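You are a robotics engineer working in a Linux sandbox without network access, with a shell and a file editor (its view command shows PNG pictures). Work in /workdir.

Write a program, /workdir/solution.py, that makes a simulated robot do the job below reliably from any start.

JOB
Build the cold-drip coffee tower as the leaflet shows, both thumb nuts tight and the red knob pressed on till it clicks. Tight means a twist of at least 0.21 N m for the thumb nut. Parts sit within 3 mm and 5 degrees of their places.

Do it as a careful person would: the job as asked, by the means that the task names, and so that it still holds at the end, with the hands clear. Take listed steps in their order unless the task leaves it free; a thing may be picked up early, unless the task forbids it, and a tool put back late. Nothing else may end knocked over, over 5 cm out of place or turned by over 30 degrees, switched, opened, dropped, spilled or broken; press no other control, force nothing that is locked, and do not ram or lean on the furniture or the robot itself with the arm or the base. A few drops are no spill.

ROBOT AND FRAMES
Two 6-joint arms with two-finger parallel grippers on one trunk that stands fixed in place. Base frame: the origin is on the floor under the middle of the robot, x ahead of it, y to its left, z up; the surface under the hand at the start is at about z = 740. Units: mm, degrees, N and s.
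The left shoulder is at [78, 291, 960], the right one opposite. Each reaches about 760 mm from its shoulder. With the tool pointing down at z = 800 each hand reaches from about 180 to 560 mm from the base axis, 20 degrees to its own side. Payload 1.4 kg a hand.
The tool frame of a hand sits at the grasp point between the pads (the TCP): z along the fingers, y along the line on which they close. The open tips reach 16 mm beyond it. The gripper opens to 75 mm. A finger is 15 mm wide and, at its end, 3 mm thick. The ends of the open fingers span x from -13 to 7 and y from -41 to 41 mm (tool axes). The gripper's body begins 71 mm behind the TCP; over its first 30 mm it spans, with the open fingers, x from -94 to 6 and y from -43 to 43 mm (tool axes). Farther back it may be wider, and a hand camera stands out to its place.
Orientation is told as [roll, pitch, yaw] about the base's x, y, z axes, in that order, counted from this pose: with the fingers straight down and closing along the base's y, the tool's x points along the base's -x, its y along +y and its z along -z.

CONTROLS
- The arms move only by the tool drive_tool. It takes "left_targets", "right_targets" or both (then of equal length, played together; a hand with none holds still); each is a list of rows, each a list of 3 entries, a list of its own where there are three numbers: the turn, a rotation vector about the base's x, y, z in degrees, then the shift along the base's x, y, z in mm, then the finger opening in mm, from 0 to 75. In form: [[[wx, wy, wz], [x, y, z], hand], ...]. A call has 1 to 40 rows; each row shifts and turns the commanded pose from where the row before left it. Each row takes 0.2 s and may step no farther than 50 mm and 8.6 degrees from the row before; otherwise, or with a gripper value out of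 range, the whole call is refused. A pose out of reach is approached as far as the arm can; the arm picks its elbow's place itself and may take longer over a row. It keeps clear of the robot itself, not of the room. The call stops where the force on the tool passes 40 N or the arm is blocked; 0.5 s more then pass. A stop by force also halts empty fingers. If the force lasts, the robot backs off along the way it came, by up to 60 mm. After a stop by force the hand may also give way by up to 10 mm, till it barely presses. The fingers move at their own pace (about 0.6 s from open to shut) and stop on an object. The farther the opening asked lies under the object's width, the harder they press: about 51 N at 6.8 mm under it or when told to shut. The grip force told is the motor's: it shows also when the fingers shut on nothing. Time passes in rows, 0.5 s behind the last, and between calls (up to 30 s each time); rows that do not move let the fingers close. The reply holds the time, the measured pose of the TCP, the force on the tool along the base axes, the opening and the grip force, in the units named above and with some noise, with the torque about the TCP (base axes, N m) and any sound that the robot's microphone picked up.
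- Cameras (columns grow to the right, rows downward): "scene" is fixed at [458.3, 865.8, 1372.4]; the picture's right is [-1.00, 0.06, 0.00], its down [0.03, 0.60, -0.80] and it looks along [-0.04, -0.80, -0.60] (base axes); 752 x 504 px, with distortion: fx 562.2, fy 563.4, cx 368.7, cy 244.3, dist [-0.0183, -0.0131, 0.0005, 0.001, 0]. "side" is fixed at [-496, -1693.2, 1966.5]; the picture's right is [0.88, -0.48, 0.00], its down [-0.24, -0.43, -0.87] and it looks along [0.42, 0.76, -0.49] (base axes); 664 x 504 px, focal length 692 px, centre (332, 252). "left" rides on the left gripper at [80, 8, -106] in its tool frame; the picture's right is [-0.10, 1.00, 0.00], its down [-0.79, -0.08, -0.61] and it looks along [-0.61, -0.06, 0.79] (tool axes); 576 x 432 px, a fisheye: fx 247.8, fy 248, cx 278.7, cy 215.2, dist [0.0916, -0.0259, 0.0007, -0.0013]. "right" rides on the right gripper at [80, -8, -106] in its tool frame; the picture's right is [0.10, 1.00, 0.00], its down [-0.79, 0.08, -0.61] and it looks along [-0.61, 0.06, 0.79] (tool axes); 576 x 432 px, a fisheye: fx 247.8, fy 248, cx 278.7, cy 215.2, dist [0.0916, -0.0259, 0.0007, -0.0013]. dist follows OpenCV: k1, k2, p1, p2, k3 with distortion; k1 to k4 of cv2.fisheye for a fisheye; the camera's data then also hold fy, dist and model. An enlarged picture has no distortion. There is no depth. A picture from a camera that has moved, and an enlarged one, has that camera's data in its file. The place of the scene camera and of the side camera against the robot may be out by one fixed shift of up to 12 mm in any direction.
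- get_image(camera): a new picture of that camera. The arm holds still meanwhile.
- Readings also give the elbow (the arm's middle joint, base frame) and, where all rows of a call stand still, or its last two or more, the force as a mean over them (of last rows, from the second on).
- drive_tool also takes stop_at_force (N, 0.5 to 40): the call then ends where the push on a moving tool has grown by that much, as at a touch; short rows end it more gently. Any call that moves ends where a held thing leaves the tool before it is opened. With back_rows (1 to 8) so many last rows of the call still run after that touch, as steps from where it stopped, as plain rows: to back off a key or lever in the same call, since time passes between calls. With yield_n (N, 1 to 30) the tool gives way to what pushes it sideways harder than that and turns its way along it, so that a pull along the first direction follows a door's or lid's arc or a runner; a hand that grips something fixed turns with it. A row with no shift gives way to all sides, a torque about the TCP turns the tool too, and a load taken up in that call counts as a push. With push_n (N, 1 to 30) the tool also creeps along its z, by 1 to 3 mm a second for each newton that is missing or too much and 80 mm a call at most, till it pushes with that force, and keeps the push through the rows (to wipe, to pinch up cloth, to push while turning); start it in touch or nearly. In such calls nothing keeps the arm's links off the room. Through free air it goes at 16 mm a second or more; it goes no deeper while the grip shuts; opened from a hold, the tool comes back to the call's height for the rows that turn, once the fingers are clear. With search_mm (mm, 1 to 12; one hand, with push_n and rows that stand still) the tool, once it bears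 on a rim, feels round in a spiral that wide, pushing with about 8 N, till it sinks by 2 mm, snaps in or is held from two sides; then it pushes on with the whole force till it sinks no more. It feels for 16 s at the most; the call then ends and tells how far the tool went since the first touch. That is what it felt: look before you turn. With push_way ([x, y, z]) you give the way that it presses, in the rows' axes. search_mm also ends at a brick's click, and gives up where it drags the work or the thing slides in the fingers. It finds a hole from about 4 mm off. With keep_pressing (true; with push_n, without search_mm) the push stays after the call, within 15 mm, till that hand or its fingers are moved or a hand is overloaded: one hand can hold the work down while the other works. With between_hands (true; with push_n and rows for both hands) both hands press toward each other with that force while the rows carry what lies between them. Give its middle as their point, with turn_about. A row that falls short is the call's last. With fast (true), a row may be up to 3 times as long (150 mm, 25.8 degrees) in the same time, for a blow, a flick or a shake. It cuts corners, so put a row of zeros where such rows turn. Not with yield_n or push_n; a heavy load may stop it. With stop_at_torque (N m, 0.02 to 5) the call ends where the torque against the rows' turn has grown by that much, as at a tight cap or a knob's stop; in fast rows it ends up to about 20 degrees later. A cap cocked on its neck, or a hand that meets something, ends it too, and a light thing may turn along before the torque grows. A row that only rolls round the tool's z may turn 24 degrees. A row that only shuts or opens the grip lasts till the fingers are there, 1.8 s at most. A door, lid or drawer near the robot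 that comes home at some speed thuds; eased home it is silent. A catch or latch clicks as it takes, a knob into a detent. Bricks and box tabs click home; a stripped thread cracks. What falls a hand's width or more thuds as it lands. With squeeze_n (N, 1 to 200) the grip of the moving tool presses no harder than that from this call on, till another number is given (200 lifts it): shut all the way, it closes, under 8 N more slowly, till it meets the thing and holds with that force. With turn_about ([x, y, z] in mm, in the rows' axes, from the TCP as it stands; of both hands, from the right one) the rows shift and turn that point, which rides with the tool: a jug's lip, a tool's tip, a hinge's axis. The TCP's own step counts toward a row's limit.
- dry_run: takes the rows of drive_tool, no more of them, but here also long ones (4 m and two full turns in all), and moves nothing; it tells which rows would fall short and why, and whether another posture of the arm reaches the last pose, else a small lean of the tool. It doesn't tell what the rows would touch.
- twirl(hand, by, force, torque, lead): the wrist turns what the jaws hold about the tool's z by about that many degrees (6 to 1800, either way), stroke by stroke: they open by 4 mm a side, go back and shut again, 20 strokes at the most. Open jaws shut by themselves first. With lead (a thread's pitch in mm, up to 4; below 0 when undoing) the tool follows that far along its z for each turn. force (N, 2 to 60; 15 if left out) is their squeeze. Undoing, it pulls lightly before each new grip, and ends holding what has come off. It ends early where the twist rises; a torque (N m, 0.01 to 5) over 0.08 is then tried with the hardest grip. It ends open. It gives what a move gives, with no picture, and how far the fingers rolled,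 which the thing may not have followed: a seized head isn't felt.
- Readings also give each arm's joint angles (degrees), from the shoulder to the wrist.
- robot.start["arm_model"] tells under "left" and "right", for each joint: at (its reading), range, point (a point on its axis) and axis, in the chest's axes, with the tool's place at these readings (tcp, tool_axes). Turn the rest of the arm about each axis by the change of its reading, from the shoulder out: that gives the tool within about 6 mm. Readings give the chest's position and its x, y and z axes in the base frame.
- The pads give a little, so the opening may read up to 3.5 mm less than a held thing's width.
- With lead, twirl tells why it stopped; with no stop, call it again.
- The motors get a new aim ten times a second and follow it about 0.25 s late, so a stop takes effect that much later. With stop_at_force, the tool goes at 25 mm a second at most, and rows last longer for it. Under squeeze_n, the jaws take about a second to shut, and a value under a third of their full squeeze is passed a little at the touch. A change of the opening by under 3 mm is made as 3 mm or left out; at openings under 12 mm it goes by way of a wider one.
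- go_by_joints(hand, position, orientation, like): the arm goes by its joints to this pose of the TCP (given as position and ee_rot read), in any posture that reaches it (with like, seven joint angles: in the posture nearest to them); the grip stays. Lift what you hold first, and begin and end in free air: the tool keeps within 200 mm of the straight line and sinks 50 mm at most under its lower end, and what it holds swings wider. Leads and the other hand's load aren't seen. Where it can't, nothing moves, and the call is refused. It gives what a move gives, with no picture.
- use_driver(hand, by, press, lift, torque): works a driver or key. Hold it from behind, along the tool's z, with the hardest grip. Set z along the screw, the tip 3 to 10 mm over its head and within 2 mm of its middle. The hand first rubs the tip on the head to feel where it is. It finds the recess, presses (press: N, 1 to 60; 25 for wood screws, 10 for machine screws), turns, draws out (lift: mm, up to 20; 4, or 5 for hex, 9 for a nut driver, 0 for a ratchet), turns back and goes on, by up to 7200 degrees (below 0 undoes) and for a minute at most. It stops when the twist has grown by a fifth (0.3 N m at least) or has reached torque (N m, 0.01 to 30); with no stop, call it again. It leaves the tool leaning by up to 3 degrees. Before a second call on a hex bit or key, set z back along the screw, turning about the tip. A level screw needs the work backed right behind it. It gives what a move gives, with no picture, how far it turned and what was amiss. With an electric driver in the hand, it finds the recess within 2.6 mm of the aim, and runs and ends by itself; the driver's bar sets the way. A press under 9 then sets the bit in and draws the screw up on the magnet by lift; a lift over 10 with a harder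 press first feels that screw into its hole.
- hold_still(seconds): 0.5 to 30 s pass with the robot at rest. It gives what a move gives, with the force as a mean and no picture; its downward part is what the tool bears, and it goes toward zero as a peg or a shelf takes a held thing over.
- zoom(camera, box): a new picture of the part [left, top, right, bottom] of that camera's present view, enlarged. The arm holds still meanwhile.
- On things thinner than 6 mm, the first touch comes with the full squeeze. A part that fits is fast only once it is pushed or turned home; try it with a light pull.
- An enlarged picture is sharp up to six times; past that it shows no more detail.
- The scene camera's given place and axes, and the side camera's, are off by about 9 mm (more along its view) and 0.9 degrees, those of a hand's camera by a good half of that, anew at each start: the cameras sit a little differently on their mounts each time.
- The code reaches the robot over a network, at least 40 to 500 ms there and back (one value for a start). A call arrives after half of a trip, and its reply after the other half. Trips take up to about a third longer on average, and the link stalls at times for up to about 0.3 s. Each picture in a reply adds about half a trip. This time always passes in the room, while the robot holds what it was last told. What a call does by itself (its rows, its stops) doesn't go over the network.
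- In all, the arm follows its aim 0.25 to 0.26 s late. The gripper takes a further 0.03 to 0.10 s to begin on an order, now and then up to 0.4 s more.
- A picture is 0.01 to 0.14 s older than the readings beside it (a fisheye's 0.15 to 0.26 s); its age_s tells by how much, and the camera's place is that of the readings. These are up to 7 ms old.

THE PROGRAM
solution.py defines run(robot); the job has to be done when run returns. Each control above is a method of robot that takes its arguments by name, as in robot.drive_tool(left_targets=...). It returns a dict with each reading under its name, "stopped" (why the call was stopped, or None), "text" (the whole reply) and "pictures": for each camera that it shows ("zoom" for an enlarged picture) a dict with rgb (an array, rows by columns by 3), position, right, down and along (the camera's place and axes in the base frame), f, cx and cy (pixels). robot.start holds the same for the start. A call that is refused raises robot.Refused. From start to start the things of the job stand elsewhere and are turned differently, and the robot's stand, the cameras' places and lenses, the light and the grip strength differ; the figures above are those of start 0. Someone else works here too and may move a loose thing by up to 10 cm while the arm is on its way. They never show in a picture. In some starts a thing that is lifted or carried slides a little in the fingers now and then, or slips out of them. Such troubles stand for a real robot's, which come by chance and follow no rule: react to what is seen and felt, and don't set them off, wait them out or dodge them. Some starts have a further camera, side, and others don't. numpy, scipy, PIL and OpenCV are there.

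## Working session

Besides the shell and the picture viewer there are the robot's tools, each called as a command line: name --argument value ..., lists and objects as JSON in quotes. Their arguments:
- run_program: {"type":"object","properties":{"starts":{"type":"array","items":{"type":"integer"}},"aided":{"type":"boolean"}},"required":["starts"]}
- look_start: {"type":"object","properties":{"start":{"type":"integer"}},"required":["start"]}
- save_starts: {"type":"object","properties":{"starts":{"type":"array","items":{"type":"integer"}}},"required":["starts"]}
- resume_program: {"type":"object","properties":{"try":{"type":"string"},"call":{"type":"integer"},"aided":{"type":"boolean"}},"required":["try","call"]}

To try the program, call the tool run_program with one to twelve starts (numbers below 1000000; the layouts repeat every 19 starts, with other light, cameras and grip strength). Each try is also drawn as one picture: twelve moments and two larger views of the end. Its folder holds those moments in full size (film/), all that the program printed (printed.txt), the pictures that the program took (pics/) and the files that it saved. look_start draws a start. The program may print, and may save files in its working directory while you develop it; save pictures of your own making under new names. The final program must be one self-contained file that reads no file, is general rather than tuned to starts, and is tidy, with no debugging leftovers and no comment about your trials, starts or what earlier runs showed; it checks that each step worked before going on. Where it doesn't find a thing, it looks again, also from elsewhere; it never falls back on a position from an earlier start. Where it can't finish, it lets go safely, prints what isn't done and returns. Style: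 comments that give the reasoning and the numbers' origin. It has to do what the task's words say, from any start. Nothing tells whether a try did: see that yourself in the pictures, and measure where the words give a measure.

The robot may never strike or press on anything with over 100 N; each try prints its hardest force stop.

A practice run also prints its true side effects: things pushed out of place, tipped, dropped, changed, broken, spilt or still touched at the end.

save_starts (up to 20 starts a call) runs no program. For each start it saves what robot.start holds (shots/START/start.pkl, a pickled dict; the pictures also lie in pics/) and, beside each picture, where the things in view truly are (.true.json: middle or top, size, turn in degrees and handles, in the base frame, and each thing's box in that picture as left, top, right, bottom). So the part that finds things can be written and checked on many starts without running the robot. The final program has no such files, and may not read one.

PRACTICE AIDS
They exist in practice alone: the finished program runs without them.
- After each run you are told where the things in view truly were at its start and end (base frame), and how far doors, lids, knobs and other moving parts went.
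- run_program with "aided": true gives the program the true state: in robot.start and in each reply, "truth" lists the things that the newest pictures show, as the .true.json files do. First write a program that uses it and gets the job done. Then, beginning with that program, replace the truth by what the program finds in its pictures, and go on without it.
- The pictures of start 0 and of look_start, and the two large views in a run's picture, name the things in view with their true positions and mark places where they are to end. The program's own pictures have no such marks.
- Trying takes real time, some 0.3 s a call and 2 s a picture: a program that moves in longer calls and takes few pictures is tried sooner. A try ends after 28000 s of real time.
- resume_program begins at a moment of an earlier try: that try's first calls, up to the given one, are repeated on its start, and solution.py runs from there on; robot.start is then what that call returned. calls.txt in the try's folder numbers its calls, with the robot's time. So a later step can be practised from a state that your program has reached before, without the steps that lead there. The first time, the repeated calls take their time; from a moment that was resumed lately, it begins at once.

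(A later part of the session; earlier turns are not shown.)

```bash
cd /workdir && cat dev/src/45_search.py dev/src/50_arm.py
```

```text
# ---------------------------------------------------------------------------
# Finding things: pictures are laid flat on level planes, where a standing
# part shows as circles of known size and height round a known colour.
# ---------------------------------------------------------------------------

# Per kind: circles (radius, height); rings on which its colour is sampled; that colour as log
# brightness, red over green and green over blue, each against the wooden top; and its spread.
SIGNS = {
    "base": ([(32.5, 20), (29.6, 20)], [(24, 18), (42, 18)], (0.2, -0.16, -0.2), (0.3, 0.08, 0.1)),
    "shelf": ([(19.7, 12)], [(24, 12)], (-0.43, 0.05, -0.08), (0.25, 0.08, 0.1)),
    "long": ([(9, 110)], [(2, 42), (2, 78)], (-0.88, -0.14, -0.24), (0.3, 0.1, 0.12)),
    "short": ([(9, 80)], [(2, 28), (2, 64)], (-0.62, 0.17, 0.8), (0.35, 0.12, 0.3)),
    "carafe": ([(28.1, 39), (28.1, 57.5), (27, 74)], [(28, 50)], (-0.08, -0.04, -0.03), (0.25, 0.07, 0.08)),
    "cup": ([(28.4, 54), (28.4, 64)], [(28, 58)], (-0.2, 0.18, -0.11), (0.3, 0.17, 0.08)),
    "reservoir": ([(28.4, 64), (28.4, 76)], [(28, 70)], (-0.15, -0.23, -0.36), (0.3, 0.13, 0.18)),
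    "mesh": ([(24, 3), (20, 3), (6.3, 28)], [(15, 3)], (-0.2, -0.18, -0.24), (0.25, 0.08, 0.1)),
    "disc": ([(27.5, 16), (3.5, 16)], [(23, 16), (7, 16)], (0.03, -0.14, -0.19), (0.3, 0.08, 0.1)),
    "collar": ([(27.5, 16), (15.5, 16)], [(22, 16)], (0.28, -0.15, -0.18), (0.3, 0.08, 0.1)),
    "lid": ([(27.5, 16), (5.3, 16)], [(22, 16), (12, 16)], (-0.57, -0.19, -0.23), (0.25, 0.08, 0.1)),
    "nut": ([(14, 12), (4.5, 12)], [(10, 12)], (-0.25, 0.05, 0.5), (0.35, 0.08, 0.2)),
    "knob": ([(12, 12)], [(7, 12)], (-0.35, 0.55, -0.25), (0.3, 0.25, 0.12)),
    "valve": ([], [(1, 40), (1, 80)], (-0.15, -0.17, -0.22), (0.35, 0.1, 0.12)),
}
WHITE = ((0.25, -0.16, -0.2), (0.3, 0.08, 0.1))


def tint(colour):
    return np.stack([colour.mean(axis=-1), colour[..., 0] - colour[..., 1], colour[..., 1] - colour[..., 2]], axis=-1)


def wood_tint(view):
    """The tint of the top, which is the one large warm area; or None if it hardly shows."""
    tints = tint(view.image[::6, ::6]).reshape(-1, 3)
    wood = tints[np.abs(tints[:, 1] + tints[:, 2] - 0.55) < 0.27]
    return np.median(wood, axis=0) if len(wood) > 50 else None


def likeness(tints, expected, spread):
    return np.exp(-0.5 * (((tints - expected) / spread) ** 2).mean(axis=-1))


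class Search:
    """Scores from 0 to 1, over a grid on the table, for kinds of part standing there."""

    STEP = 1.5

    def __init__(self, kinds, x0=140, x1=780, y0=-660, y1=660):
        self.grid = np.stack(np.meshgrid(np.arange(x0, x1, self.STEP), np.arange(y0, y1, self.STEP)), axis=-1)
        # Per kind, over the views: the best score, the sum of scores and their number.
        self.tallies = {kind: np.zeros((3, *self.grid.shape[:2]), np.float32) for kind in (*kinds, "paper")}
        self.views = []

    def kernel(self, radius):
        """A soft ring that sums to one, and the doubled normals on it."""
        line = np.arange(-int(radius / self.STEP) - 2, int(radius / self.STEP) + 3) * self.STEP
        offsets = np.stack(np.meshgrid(line, line), axis=-1)
        distance = np.linalg.norm(offsets, axis=-1, keepdims=True) + 1e-9
        weights = np.exp(-0.5 * ((distance[..., 0] - radius) / 0.8) ** 2)
        return weights / weights.sum(), doubled(offsets / distance)

    def add(self, view):
        back = inverse(view.camera.pose())
        self.views.append((view, back))
        coarse = carry(back, np.pad(self.grid[::16, ::16], ((0, 0), (0, 0), (0, 1)), constant_values=TABLE))
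        rows, columns = np.nonzero(view.lens.shows(coarse) & (np.linalg.norm(coarse, axis=-1) < 700))
        wood = wood_tint(view)
        if len(rows) == 0 or wood is None:
            return
        window = tuple(slice(max(16 * index.min() - 32, 0), 16 * index.max() + 32) for index in (rows, columns))
        table = carry(back, np.pad(self.grid[window], ((0, 0), (0, 0), (0, 1)), constant_values=TABLE))
        table, up = table.astype(np.float32), back[:3, 2].astype(np.float32)

        @functools.cache
        def level(z):
            image = sample(view.image, view.lens.pixels(table + z * up))
            return tint(image) - wood, edge_field(image, 0.03)

        @functools.cache
        def circle(radius, z):
            weights, normals = self.kernel(radius)
            return sum(cv2.filter2D(level(z)[1][..., i], -1, weights * normals[..., i]) for i in (0, 1))

        @functools.cache
        def shown(z):
            """How many steps inside the picture's border a point of this level lies."""
            inside = view.lens.shows(table + z * up).astype(np.uint8)
            return cv2.distanceTransform(inside, cv2.DIST_L2, 3)

        for kind, tally in self.tallies.items():
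            if kind == "paper":
                score, seen = likeness(level(3)[0], *WHITE), shown(3) > 0
            else:
                circles, rings, colour, spread = SIGNS[kind]
                alike = [likeness(cv2.filter2D(level(z)[0], -1, self.kernel(r)[0]), colour, spread) for r, z in rings]
                score = np.maximum(np.mean([circle(*each) for each in circles], axis=0), 0) * np.min(alike, axis=0)
                # Views agree only to some 3 mm, so each lends its score to the neighbourhood.
                score = blurred(cv2.dilate(score, np.ones((4, 4))), 1.5)
                seen = shown(circles[0][1]) > 0.85 * circles[0][0] / self.STEP
            tally[0][window] = np.maximum(tally[0][window], score * seen)
            tally[1][window] += score * seen
            tally[2][window] += seen

    def score(self, kind):
        """A blend of the best view and the mean: a thing may be hidden in some views, but shows in more than one."""
        best, total, count = self.tallies[kind]
        return (best + 2 * total / (count + 0.5)) / 3

    def candidates(self, kind, allowed=True, count=5):
        """The best few places for this kind, as score, x and y."""
        score, found = self.score(kind) * allowed, []
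        for _ in range(count):
            best = np.unravel_index(score.argmax(), score.shape)
            found.append((float(score[best]), *self.grid[best]))
            score[np.linalg.norm(self.grid - self.grid[best], axis=-1) < 25] = 0
        return found

    def rack(self, allowed=True):
        """The score, x, y and turn of the rack, from the row of four spacers that stand on it."""
        scores = {kind: self.score(kind) * allowed for kind in ("long", "short")}
        best = (0, 0, 0, 0)
        for yaw in np.arange(0, 360, 2):
            way = rot((0, 0, yaw))[:2, 0] / self.STEP
            total = sum(cv2.warpAffine(scores[name.split()[0]], np.c_[np.eye(2), -slot * way], self.grid.shape[1::-1],
                                       flags=cv2.INTER_NEAREST) for name, slot in RACK_SLOTS.items() if name != "valve")
            place = np.unravel_index(total.argmax(), total.shape)
            best = max(best, (total[place] / 4, *self.grid[place], yaw))
        return best

    def best_pose(self, shape, poses, blur=3):
        """Of these poses, the one at which the shape's edges agree best with the views, to within blur mm."""
        agreement = np.zeros(len(poses))
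        for view, back in self.views:
            if view.lens.shows(carry(back, [T[:3, 3] for T in poses])).any():
                for i, T in enumerate(back @ np.array(poses)):
                    points, ways = shape.edges(inverse(T)[:3, 3], 8)
                    pixels, normals, _ = view.draw(T, points, ways)
                    shown = view.lens.shows(carry(T, points))
                    within = blur * view.lens.focal[0] / 400        # 400 mm is the usual distance
                    agreement[i] += view.agreement(pixels[None], normals, within)[0, shown].sum()
        return poses[agreement.argmax()]

    def stand(self, shape, x, y):
        """The pose of a part that stands here: a slab's turn is read from its edges."""
        if shape.slab is None:
            return upright(x, y)
        return self.best_pose(shape, [upright(x, y, yaw) for yaw in range(0, 180, 3)])

    def leaflet(self):
        """The x of the leaflet's foot and the y of its left end.

        Its foot is a 420 mm line with paper behind, wood before and wood past its left end. Pale
        parts beside it can pass for paper, so its sloping sides have the last word on the y.
        """
        paper = self.score("paper")
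        behind, before, length, beside = (int(size / self.STEP) for size in (20, 20, 420, 60))
        kernel = np.zeros((length + beside, before + behind))
        kernel[:length, before:], kernel[:length, :before], kernel[length:, before:] = 1, -1, -2
        score = cv2.filter2D(paper, -1, kernel / length / behind, anchor=(before, length), borderType=0)
        score[(self.grid[..., 0] < 450) | (self.grid[..., 1] > 400)] = 0       # a white table stands on the left
        x, y = self.grid[np.unravel_index(score.argmax(), score.shape)]
        sheet = self.best_pose(SHAPES["leaflet"], [upright(x, y - 210 + dy) for dy in range(-120, 61, 3)], blur=6)
        return x, sheet[1, 3] + 210


# ---------------------------------------------------------------------------
# The arms
# ---------------------------------------------------------------------------

class Arm:
    """One arm. Its methods take and give true poses; only read and aim are as the motors tell.

    The true joint angles differ from the read ones by an offset, a part that grows with
    the angle (sag), and play that changes as the joint moves; and the arm's foot sits
    shifted and leaning. The belief holds all four.
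    """

    MIDDLE = np.array([0, 10, 100, 40, 0, 0])               # angles of a usual working posture
    SAG = np.array([0, 0.25, 0, -0.25, -0.4, 0])            # degrees per radian that gravity adds, as measured
    PLAY = np.array([0.15, 0.15, 0.15, 0.3, 0.3, 0.3])      # what the other errors leave unexplained

    def __init__(self, cell, side):
        start, belief = cell.robot.start, cell.belief
        self.cell, self.side, self.sign = cell, side, 1 if side == "left" else -1
        self.chain = Chain(start["arm_model"][side], start["chest position"])
        self.offset, self.sag = belief.add([0.8, 1, 0.8, 2.5, 2.5, 3.5]), belief.add([0.25] * 6)
        self.play, self.mount = belief.add(self.PLAY), belief.add([9, 4, 2.5, 0.4, 1.2])
        self.angles = self.chain.angles(self.chain.start)[0]
        self.note(start)
        self.aim, self.opening, self.held, self.grip = self.read, OPEN, None, None
        self.camera = Camera(self, start["pictures"][side])
        self.fingers = Frame(belief)
        self.fingers.put(self, np.eye(4), [0.1, 0.1, 0.1, 0.05, 0.05, 0.05])

    def note(self, reply):
        roll, pitch, yaw = reply[self.side + "_ee_rot"]
        R = rot((0, 0, yaw)) @ rot((0, pitch, 0)) @ rot((roll, 0, 0)) @ DOWN
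        self.note_pose(pose(reply[self.side + "_position"], R))
        self.width, self.twist = reply[self.side + "_grip_width"], reply[self.side + "_torque"][2]
        self.force = np.array(reply.get(self.side + "_mean force", reply[self.side + "_contact_force"]))

    def note_pose(self, read):
        angles = self.chain.angles(read)[0]
        self.cell.belief.fade(self.play, np.exp(-np.abs(angles - self.angles) / 15), self.PLAY)
        self.read, self.angles = read, angles

    def error(self, angles, mean):
        return mean[self.offset] + mean[self.play] + (self.SAG + mean[self.sag]) * np.radians(angles - self.MIDDLE)

    def footing(self, mean):
        """Where the mount's errors carry the arm as a whole."""
        return nudged(pose(self.chain.foot), np.r_[mean[self.mount], 0]) @ pose(-self.chain.foot)

    def tool(self, angles, mean=None):
        mean = self.cell.belief.mean if mean is None else mean
        return self.footing(mean) @ self.chain.tool(angles + self.error(angles, mean))

    def pose(self, mean=None):
        return self.tool(self.angles, mean)

    def slots(self):
        return np.r_[self.offset, self.sag, self.play, self.mount]

    def doubt(self, shift, turn):
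        """The tool may be off by more than its play explains: the shift by the arm, the turn by the wrist."""
        self.cell.belief.loosen(self.play, np.repeat([shift / 8, turn / 2], 3))

    def holds(self):
        """Whether the jaws stand at the width of the gripped part; the pads give by up to 3.5 mm."""
        return -5 < self.width - self.grip.width < 2.5

    def placing(self, place, heading):
        """The tool pose, at this heading, that holds the held part upright at the place. A slab takes its turn too."""
        hand = inverse(self.held.relative())
        turn = heading - np.degrees(np.arctan2(-hand[0, 1], hand[1, 1]))
        if self.held.shape.slab:
            turn += wrapped(yaw_of(place) - turn, 180)
        return pose(place[:3, 3], rot((0, 0, turn))) @ hand

    def solve(self, T):
        """The angles, as they would be read, that bring the tool truly to T."""
        mean = self.cell.belief.mean
        true = self.chain.angles(inverse(self.footing(mean)) @ T)[0]
        return true - self.error(true - self.error(true, mean), mean)

    def leeway(self, angles):
        """Degrees to the nearest joint limit. Under 15 degrees of bend the elbow counts as stretched."""
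        return min((angles - self.chain.low).min(), (self.chain.high - angles).min(), angles[2] - 15)

    def rows(self, path):
        """Rows that take the aim through these read poses."""
        rows = []
        for T in path:
            turn, shift = rotvec(T[:3, :3] @ self.aim[:3, :3].T), T[:3, 3] - self.aim[:3, 3]
            rows.append([turn.tolist(), shift.tolist(), float(self.opening)])
            self.aim = T
        return rows

    def line(self, T, step=25):
        """Read poses on the straight way from the aim to the true pose T."""
        return between(self.aim, self.chain.tool(self.solve(T)), step, 6)

    def go(self, T, step=25, rest=2, **options):
        return self.cell.drive({self: self.line(T, step)}, rest, **options)

    def trust(self):
        """Count further moves from where the tool is, which takes out the soft joints' droop."""
        self.aim = self.read

    def settle(self, T, within=1.5, tries=3):
        """Bring the tool to T in free air. Friction leaves each try about a millimetre off."""
        for _ in range(tries):
            distance, angle = gap(self.pose(), T)
            if distance < within and angle < within:
                return
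            self.trust()
            self.go(T)

    def nudge(self, shift, point=None, **options):
        """Shift a point that rides with the tool by the first three joints alone.

        The wrist sticks over its first 0.6 degrees, which would spoil a small move by 2 mm.
        """
        point = np.zeros(3) if point is None else carry(inverse(self.pose()), point)
        angles, steps = self.chain.angles(self.aim)[0], np.eye(6)[:3]
        slopes = [carry(self.chain.tool(angles + step), point) - carry(self.aim, point) for step in 0.01 * steps]
        angles += 0.01 * np.linalg.solve(np.transpose(slopes), shift) @ steps
        return self.cell.drive({self: between(self.aim, self.chain.tool(angles), 3, 6)}, **options)

    def jaws(self, opening, **options):
        self.opening = opening
        return self.cell.drive({self: [self.aim]}, 2, **options)

    def vantage(self, target, heading, dip, distance):
        """The tool pose from which the hand's camera looks at the target along this heading and dip.

        The sight line runs 18 degrees off the tool's z, clear of the fingertips at 33.
        """
        R = attitude(heading, 72 - dip)
        eye = target - distance * rot((0, 0, heading)) @ rot((0, dip, 0))[:, 0]
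        return pose(eye - R @ self.camera.relative()[:3, 3], R)

    def bearing(self, point):
        """The heading along which the arm reaches straight out to the point."""
        return np.degrees(np.arctan2(*(point[:2] - self.chain.foot[:2])[::-1]))

    def balls(self, T=None, opening=None):
        """Hand and links as the other arm has to avoid them, with a margin for both arms' errors."""
        T = self.pose() if T is None else T
        hand = hand_balls(self.opening if opening is None else opening)
        return np.vstack([carry_balls(T, hand), self.chain.balls(self.chain.angles(T)[0])]) + (0, 0, 0, 12)
```

```bash
cd /workdir && cat dev/src/60_room.py dev/src/65_survey.py
```

```text
# ---------------------------------------------------------------------------
# Keeping clear. The controller guards only the robot itself, so every move is
# checked against the things on the table.
# ---------------------------------------------------------------------------

class Room:
    """What one arm has to keep clear of, as things stand now."""

    def __init__(self, arm, ignore=(), alone=False):
        self.arm, cell = arm, arm.cell
        self.hulls = cell.fixtures
        things = [body for body in cell.things() if body not in ignore and body.parent is not arm]
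        balls = [body.balls() for body in things] + [np.array([(0, 0, 0, 0)])]
        if not alone:
            balls.append(cell.other(arm).balls())
        self.balls = np.vstack(balls)

    def clearance(self, T, opening=None, load=None):
        """The least gap between the arm at T and anything else; load gives balls in tool axes."""
        opening = self.arm.opening if opening is None else opening
        links = self.arm.chain.balls(self.arm.chain.angles(T)[0])
        near = carry_balls(inverse(T), np.vstack([self.balls, links[:4]]))
        near = near[np.linalg.norm(near[:, :3] - (0, 0, -50), axis=1) < 220 + near[:, 3]]
        gaps = [hand_gap(opening, near), ball_gap(links[2:], self.balls)]
        own = hand_balls(opening)
        if load is not None:
            gaps.append(ball_gap(load, near))
            own = np.vstack([own, load])
        own = np.vstack([carry_balls(T, own), links[5:]])
        gaps += [(hull.distance(own[:, :3]) - own[:, 3]).min() for hull in self.hulls]
        return min(*gaps, (own[:, 2] - own[:, 3]).min() - TABLE)

    def rate(self, poses, opening=None, load=None):
        """The least clearance over these poses, or minus infinity if the arm cannot reach one."""
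        if any(self.arm.leeway(self.arm.solve(T)) < 4 for T in poses):
            return -np.inf
        return min(self.clearance(T, opening, load) for T in poses)

    def route(self, goal, margin):
        """Joint angles from here to the goal's, found on a road map that is checked only where used."""
        arm = self.arm
        load = arm.held.balls(arm.held.relative()) if arm.held else None
        ends = np.array([arm.angles, goal])
        weight = np.array([6, 5, 5, 4, 3, 2])       # about the mm that a degree of each joint moves the hand

        def spare(angles):
            """Clearance beyond what is asked, which is less than the margin only near a tight end."""
            away = np.maximum(np.linalg.norm((ends - angles) * weight, axis=1) - 100, 0)
            asked = np.min(tight + 0.2 * away, initial=margin)
            return self.clearance(arm.tool(angles), load=load) - asked

        def free(a, b):
            count = int(np.linalg.norm((b - a) * weight) / (0.8 * margin)) + 2
            return all(spare(angles) > 0 for angles in chance.permutation(np.linspace(a, b, count)))

        tight = np.array([self.clearance(arm.tool(angles), load=load) - 1.5 for angles in ends])
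        chance = arm.cell.chance
        nodes, checked = list(ends), {}
        lifts = [arm.solve(shifted(T, way * length)) for T in map(arm.tool, ends)
                 for way in (np.array([0, 0, 1]), -T[:3, 2]) for length in (40, 90, 160, 230)]
        for count in (0, 0, 60, 200):
            guesses = [ends[0] + chance.random() * (ends[1] - ends[0]) + chance.normal((0, -12, 0, 0, 0, 0), 20)
                       for _ in range(count)] or lifts * bool(checked)
            nodes += [angles for angles in guesses if arm.leeway(angles) > 4 and spare(angles) > 0]
            cost = cdist(np.array(nodes) * weight, np.array(nodes) * weight) + 40
            for _ in range(80):
                for (i, j), passable in checked.items():
                    cost[i, j] = cost[j, i] = cost[i, j] if passable else np.inf
                length, before = dijkstra(cost, indices=1, return_predecessors=True)
                if np.isinf(length[0]):
                    break
                way = [0]
                while way[-1] != 1:
                    way.append(before[way[-1]])
                for i, j in itertools.pairwise(way):
                    if (i, j) not in checked:
                        checked[i, j] = free(nodes[i], nodes[j])
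                    if not checked[i, j]:
                        break
                else:
                    return [nodes[i] for i in way]
        return None


def ball_gap(these, those):
    return (cdist(these[:, :3], those[:, :3]) - these[:, 3:] - those[:, 3]).min(initial=60)


# ---------------------------------------------------------------------------
# The robot as a whole
# ---------------------------------------------------------------------------

class Cell:
    """The robot with its cameras, and what is known of the things round it."""

    def __init__(self, robot):
        self.robot, self.belief = robot, Belief()
        self.arms = [Arm(self, "left"), Arm(self, "right")]
        self.bounds = self.site = None
        self.sounds, self.chance = [], np.random.default_rng(0)
        self.bodies = {name: Body(self.belief, name) for name in ("leaflet", "rack", "base", *STEPS)}
        # The robot's platform, mast and arm columns, with most of the 20 mm that its controller keeps from them.
        self.fixtures = [Hull(rectangle(-120, 177, -450, 450, 760, 870)), Hull(rectangle(-100, 0, -50, 50, 850, 1600))]
        self.fixtures += [Hull(np.vstack([ring(65, z) for z in (850, 1020)]) + (60, y, 0)) for y in (-300, 300)]

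    def other(self, arm):
        return self.arms[arm is self.arms[0]]

    def things(self):
        """The bodies whose place is known."""
        return [body for body in self.bodies.values() if not body.lost]

    def rename(self, body, name):
        """Swap the names of two equal parts."""
        twin = self.bodies[name]
        twin.name, body.name = body.name, name
        self.bodies.update({twin.name: twin, name: body})

    def tower(self):
        """The base and the parts that are on it."""
        return [body for body in self.things() if body.root() is self.bodies["base"]]

    def on_top(self, points, margin=0):
        """Which points (x, y) lie on this job's part of the work top, by a margin."""
        near, foot, right, left = self.bounds
        x, y = points[..., 0], points[..., 1]
        far = np.where(y > left - 520 + margin, foot + 195, foot)
        return np.min([x - near, far - x, y - right, left - y], axis=0) > margin

    def call(self, control, **arguments):
        try:
            reply = getattr(self.robot, control)(**arguments)
        except self.robot.Refused as refusal:
            raise Trouble(f"{control} was refused: {refusal}") from refusal
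        self.sounds.append(str(reply.get("heard", "")))
        return reply

    def drive(self, paths, rest=2, **options):
        """Take arms along lists of read poses. The wrist needs two still rows to come to rest."""
        count = max(map(len, paths.values())) + rest
        for first in range(0, count, 40):
            steps = range(first, min(first + 40, count))
            targets = {arm.side + "_targets": arm.rows([path[min(i, len(path) - 1)] for i in steps])
                       for arm, path in paths.items()}
            reply = self.call("drive_tool", **targets, **options)
            for arm in self.arms:
                arm.note(reply)
            if reply["stopped"]:
                for arm in paths:
                    arm.trust()
                break
        for arm in self.arms:
            if arm.held and not arm.holds():
                body, arm.held = arm.held, None
                log('SLIP', body.name, body.pose()[:3, 3], arm.width)
                body.lose()
                raise Trouble(f"the {body.kind} slipped out of the fingers")
        return reply

    def travel(self, arm, T, margin=18):
        """Take the arm to T round everything in the way. Returns False if there is no such way.

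        The tool trails its aim and cuts corners by about a third of a row, so rows are twice the margin.
        """
        route = Room(arm).route(arm.solve(T), margin)
        if route is None:
            return False
        arm.trust()
        path, last = [arm.aim], arm.chain.tool(route[-1])
        for a, b in itertools.pairwise(route):
            fine = [arm.chain.tool(angles) for angles in np.linspace(a, b, int(np.abs(b - a).max()) + 2)]
            for here, following in itertools.pairwise(fine):
                # Rows are short near both ends, where things are close and the tool must not swing out.
                pace = np.clip(min(gap(end, following)[0] for end in (path[0], last)) / 100, 0.35, 1)
                if (np.array(gap(path[-1], following)) > (min(36 * pace, 2 * margin), min(7.5, margin / 2))).any():
                    path.append(here)
            path.append(fine[-1])
        reply = self.drive({arm: path[1:]}, rest=3)
        if reply["stopped"]:
            raise Trouble(f"the {arm.side} arm was stopped on its way: {reply['stopped']}")
        return True

    def picture(self, arm, box=None):
        """A new view by the arm's camera: its whole picture, or a part of it enlarged."""
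        if box is None:
            picture = self.call("get_image", camera=arm.side)["pictures"][arm.side]
        else:
            picture = self.call("zoom", camera=arm.side, box=box)["pictures"]["zoom"]
        arm.note_pose(camera_pose(picture) @ inverse(arm.camera.rest))
        return View(arm.camera, picture, {each: each.read for each in self.arms})

    def closeup(self, arm, points):
        box = arm.camera.box(points)
        return self.picture(arm, box) if box else None

    def recall(self, reads):
        """Think of the arms as standing where they did for an earlier view."""
        for arm, read in reads.items():
            arm.note_pose(read)

    def hidden(self, points, eye, owner, but=None, fingers=True):
        """Which points something hides from the owner's camera. Solids are swollen, as their places are unsure."""
        solids = [(body.shape, body.pose(), 0.8) for body in self.things() if body is not but
                  and balls_hide(np.r_[body.middle(), body.shape.extent][None], points, eye).any()]
        solids.append((self.fixtures[0], np.eye(4), -10))
        hidden = np.zeros(len(points), bool)
        for arm in self.arms:
            T, foreign = arm.pose(), arm is not owner
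            if (foreign or fingers) and balls_hide(np.r_[carry(T, (-20, 0, -80)), 150][None], points, eye).any():
                solids += [(hull, T @ pose((0, y, 0)), 1 + 2 * foreign) for hull, y in hand_solids(arm.width, foreign)]
            if foreign:
                hidden |= balls_hide(arm.chain.balls(arm.chain.angles(T)[0]), points, eye)
        for solid, T, swell in solids:
            back = inverse(T)
            hidden |= solid.hides(carry(back, points), carry(back, eye), swell)
        return hidden

    def compare(self, view, body, riders=()):
        """Fit the body in the view, as one piece with its riders. Returns None if too little can show there."""
        def seen(mean):
            return inverse(view.camera.pose(mean)) @ body.pose(mean)

        self.recall(view.reads)
        T, owner, eye = seen(self.belief.mean), view.camera.parent, view.camera.pose()[:3, 3]
        nearest = min(np.linalg.norm(carry(T, point)) for point in ((0, 0, 0), (0, 0, body.shape.height)))
        step = np.clip(5 * nearest / view.lens.focal[0], 1, 4)      # points about 5 pixels apart
        edges = []
        for part in (body, *riders):
            points, ways = part.shape.edges(carry(inverse(part.pose()), eye), step)
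            rest = inverse(body.pose()) @ part.pose()
            keep = view.lens.shows(carry(T @ rest, points))
            if keep.any() and part is not owner.fingers:
                keep[keep] = ~self.hidden(carry(part.pose(), points[keep]), eye, owner, part)
            edges.append((carry(rest, points), ways @ rest[:3, :3].T, keep))
        points, ways, keep = map(np.concatenate, zip(*edges))
        if keep.sum() < 15:
            return None
        slopes = self.belief.slopes(seen, np.union1d(view.camera.slots(), body.slots()))
        return Fit(*view.fit(T, slopes @ self.belief.cov @ slopes.T, points[keep], ways[keep]), slopes, keep.mean(), keep.sum())

    def measure(self, view, body, least=0.6, most=5.0, riders=()):
        """Let the belief take the body's fit in the view, if that is good and credible. Returns its quality, or 0."""
        fit = self.compare(view, body, riders) if view else None
        if fit is None or fit.quality < least or fit.surprise > most:
            return 0
        self.belief.update(fit.slopes, fit.information, fit.pull)
        return fit.quality

    def remeasure(self, view, body, doubts, least, riders=()):
        """Measure a thing that may be well off its place, under one doubt after another. Returns whether it was seen.

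        A true fit mostly has a quality over 0.75, so the search goes on till then, and the best fit is kept.
        A wide search also finds false fits more easily, so each further doubt has to earn 0.05 more.
        """
        belief = self.belief
        start = belief.mean.copy()
        best = (least, start, belief.cov.copy())
        for level, doubt in enumerate(doubts):
            doubt()
            wide = belief.cov.copy()
            quality = self.measure(view, body, 0.3, riders=riders)
            if quality and level:       # the edges were drawn for the old place, so a second fit is truer
                belief.cov = wide.copy()
                quality = self.measure(view, body, 0.3, riders=riders)
            if quality - 0.05 * level > best[0]:
                best = (quality - 0.05 * level, belief.mean, belief.cov)
            belief.mean, belief.cov = start.copy(), wide
            if quality > 0.75:
                break
        belief.mean, belief.cov = best[1:]
        return best[0] > least


def balls_hide(balls, points, eye):
    way = eye - points
    toward = balls[:, None, :3] - points
    share = np.clip((toward * way).sum(axis=2) / (way * way).sum(axis=1), 0, 1)
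    return (np.linalg.norm(toward - share[..., None] * way, axis=2) < balls[:, 3:]).any(axis=0)


# ---------------------------------------------------------------------------
# The first look round: calibrate the cameras and arms, and find everything
# ---------------------------------------------------------------------------

# Where the left hand stops (x, y, z, heading, tilt); the right one mirrors it. The fingertips
# stay 50 mm over the rods' tops, and the pictures cover the top from its front edge to the wall.
STOPS = [(280, 170, 1030, -15, 8), (390, 150, 1060, 0, 20), (450, 220, 1050, 0, 38), (370, 400, 1050, 0, 20),
         (270, 400, 1030, -20, 6)]
ON_TABLE = np.array([1, 1, 0.02, 0.01, 0.01, 1])    # a standing thing is free only to slide and turn


def calibrate_fingers(cell, arm):
    """Measure where the camera really sits against the fingers."""
    arm.fingers.shape = fingers_shape(arm.width)
    tips = [(x, side * (arm.width / 2 + 16), z) for x, z in ((6, 28), (0, -25)) for side in (1, -1)]
    view = cell.closeup(arm, carry(arm.pose(), tips))
    return cell.measure(view, arm.fingers, least=0.7)


def tour(cell):
    """Take each hand round its stops. Returns per stop the whole picture and two enlarged ones."""
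    stops = []
    for x, y, z, heading, tilt in STOPS:
        for arm in cell.arms:
            arm.trust()
        cell.drive({arm: between(arm.aim, pose((x, arm.sign * y, z), attitude(arm.sign * heading, tilt)), 30, 6)
                    for arm in cell.arms}, rest=3)
        for arm in cell.arms:
            middle = int(arm.camera.lens.centre[0])     # the picture's upper part is clear of the fingers
            stops.append([cell.picture(arm, box) for box in
                          (None, [middle - 175, 0, middle + 10, 185], [middle - 10, 0, middle + 175, 185])])
    return stops


def calibrate_arms(cell, stops):
    """Find the base, and learn the joints' errors from how it looks at the stops."""
    base, guesses = cell.bodies["base"], []
    for whole, *_ in stops:
        cell.recall(whole.reads)
        search = Search(["base"], 220, 680, -260, 260)
        search.add(whole)
        guesses += [(*candidate, search, whole) for candidate in search.candidates("base")[:1]]
    for _, x, y, search, first in sorted(guesses, key=lambda guess: -guess[0])[:5]:
        base.put(None, search.stand(base.shape, x, y), ON_TABLE * (25, 25, 1, 1, 1, 5))
        fit = cell.compare(first, base)
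        if fit and fit.quality > 0.65 and fit.share > 0.5:
            break
    else:
        raise Trouble("the base is not in sight")
    views, belief = [guess[-1] for guess in guesses], cell.belief
    before, outcomes = (belief.mean, belief.cov), []
    # An arm's first fit starts from a wide guess and may settle on wrong edges, which spoils the later
    # ones. So the views are taken in several orders, and the outcome that suits all of them best is kept.
    for _ in range(8):
        belief.mean, belief.cov = map(np.copy, before)
        order = np.argsort([-guess[0] * cell.chance.uniform(0.5, 1) for guess in guesses])
        for index in order:
            cell.measure(views[index], base, least=0.7)
        fits = [cell.compare(view, base) for view in views]
        merit = sum(fit.count * (fit.quality - fit.surprise / 50) for fit in fits if fit)
        log('merit', merit, [belief.mean[arm.offset].round(1) for arm in cell.arms])
        outcomes.append((merit, belief.mean, belief.cov))
    _, belief.mean, belief.cov = max(outcomes, key=lambda outcome: outcome[0])


def credit(cell, body, views):
    """How well the body fits the views where it is now thought to stand, from 0 to 1."""
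    qualities = []
    for view in views:
        cell.recall(view.reads)
        if view.lens.shows(carry(inverse(view.camera.pose()), body.middle())):
            fit = cell.compare(view, body)
            if fit and fit.share > 0.4:
                qualities.append(fit.quality)
    best = sorted(qualities)[-3:]       # something that is not yet known may hide it in the other views
    return sum(best) / (len(best) + 0.15)


def identify(cell, body, search, views, allowed):
    """Put the body at the candidate that fits best, if any is convincing."""
    for other in cell.things():
        if other is not body and other.parent is None and other.kind != "leaflet":
            allowed = allowed & (other.distance(search.grid) > min(body.shape.radius, 28) - 4)
    rated = []
    candidates = search.candidates(body.kind, allowed, 3)
    for score, x, y in candidates:
        if score > max(0.1, 0.6 * candidates[0][0]):
            T = search.stand(body.shape, x, y)
            body.put(None, T, ON_TABLE * 3)
            rated.append((score, credit(cell, body, views), T))
    body.lose()
    score, fit, T = max(rated, key=lambda each: each[0] + 2 * each[1], default=(0, 0, None))
    if score + 2 * fit < 1.4:
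        return False
    body.put(None, T, ON_TABLE * 5)
    return True


def identify_rack(cell, search, views, allowed):
    """Put the rack, and what stands on it, at the first of a few candidates where the spacers fit."""
    rack, parts = cell.bodies["rack"], [cell.bodies[name] for name in RACK_SLOTS]
    for _ in range(3):
        _, x, y, yaw = search.rack(allowed)
        rack.put(None, upright(x, y, yaw), ON_TABLE * (4, 4, 1, 1, 1, 2))
        for body in parts:
            body.put(rack, pose((RACK_SLOTS[body.name], 0, 10)), ON_TABLE * 0.7)
        log('rack', x, y, yaw, [round(credit(cell, body, views), 2) for body in parts])
        if np.mean([credit(cell, body, views) for body in parts]) > 0.5:
            return
        allowed = allowed & (rack.distance(search.grid) > 0)
    raise Trouble("the rack with the spacers is not in sight")


def furnish(cell, foot, left):
    """Place the leaflet by the x of its foot and the y of its left end, and with it the room.

    The leaflet stands 400 mm from the top's front edge and 200 mm from the wall. The top ends
    520 mm to its left, and another job's kit and leaflet begin 70 mm to its right.
    """
    cell.bodies["leaflet"].put(None, upright(foot, left - 210), ON_TABLE * (5, 5, 1, 1, 1, 0.5))
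    top_x, top_z = foot + LEAFLET_TOP[0], TABLE + LEAFLET_TOP[1]
    cell.fixtures += [Hull([(x, y, z) for y in (-900, left + 4) for x, z in
                            ((foot - 4, TABLE), (top_x - 4, top_z + 4), (foot + 200, top_z), (foot + 200, TABLE))]),
                      Hull(rectangle(foot + 195, foot + 300, -900, 900, TABLE, 1600)),
                      Hull(rectangle(foot - 400, foot, -900, left - 510, TABLE, TABLE + 90))]
    cell.bounds = (foot - 400, foot, left - 470, left + 520)
    # An upright hand reaches a rod's top only within 370 mm of its arm's swivel, so the tower
    # is built near the robot and across it, with the base 12 mm or more inside the front edge.
    cell.site = upright(max(298, foot - 400 + 62), 0, 90)


def find_all(cell, stops):
    views = [view for _, *enlarged in stops for view in enlarged]
    search = Search([kind for kind in SIGNS if kind not in ("base", "valve")])
    for view in views:
        cell.recall(view.reads)
        search.add(view)
    furnish(cell, *search.leaflet())
    allowed = cell.on_top(search.grid)
    identify_rack(cell, search, views, allowed)
    # The boldest kinds come first, so that faint ones need not be told from them.
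    for name in ("knob", "nut 1", "nut 2", "collar", "lid", "disc", "shelf 1", "shelf 2", "mesh",
                 "reservoir", "cup", "carafe"):
        identify(cell, cell.bodies[name], search, views, allowed)
    for view in views:
        for body in cell.things():
            if body.kind not in ("leaflet", "rack", "valve"):
                cell.measure(view, body, least=0.65, most=4)


def survey(cell):
    """Calibrate, and find the things on the top. A part that is not found stays without a place."""
    # The hands rise from their start just over the rods. Two openings tell how far the camera is from the fingers.
    for opening in (30, OPEN):
        for arm in cell.arms:
            arm.opening = opening
        cell.drive({arm: between(arm.aim, pose((*arm.aim[:2, 3], 1050), attitude(0, 18)), 20, 6)
                    for arm in cell.arms}, rest=4)
        for arm in cell.arms:
            calibrate_fingers(cell, arm)
    stops = tour(cell)
    reads = {arm: arm.read for arm in cell.arms}
    calibrate_arms(cell, stops)
    find_all(cell, stops)
    cell.recall(reads)
```

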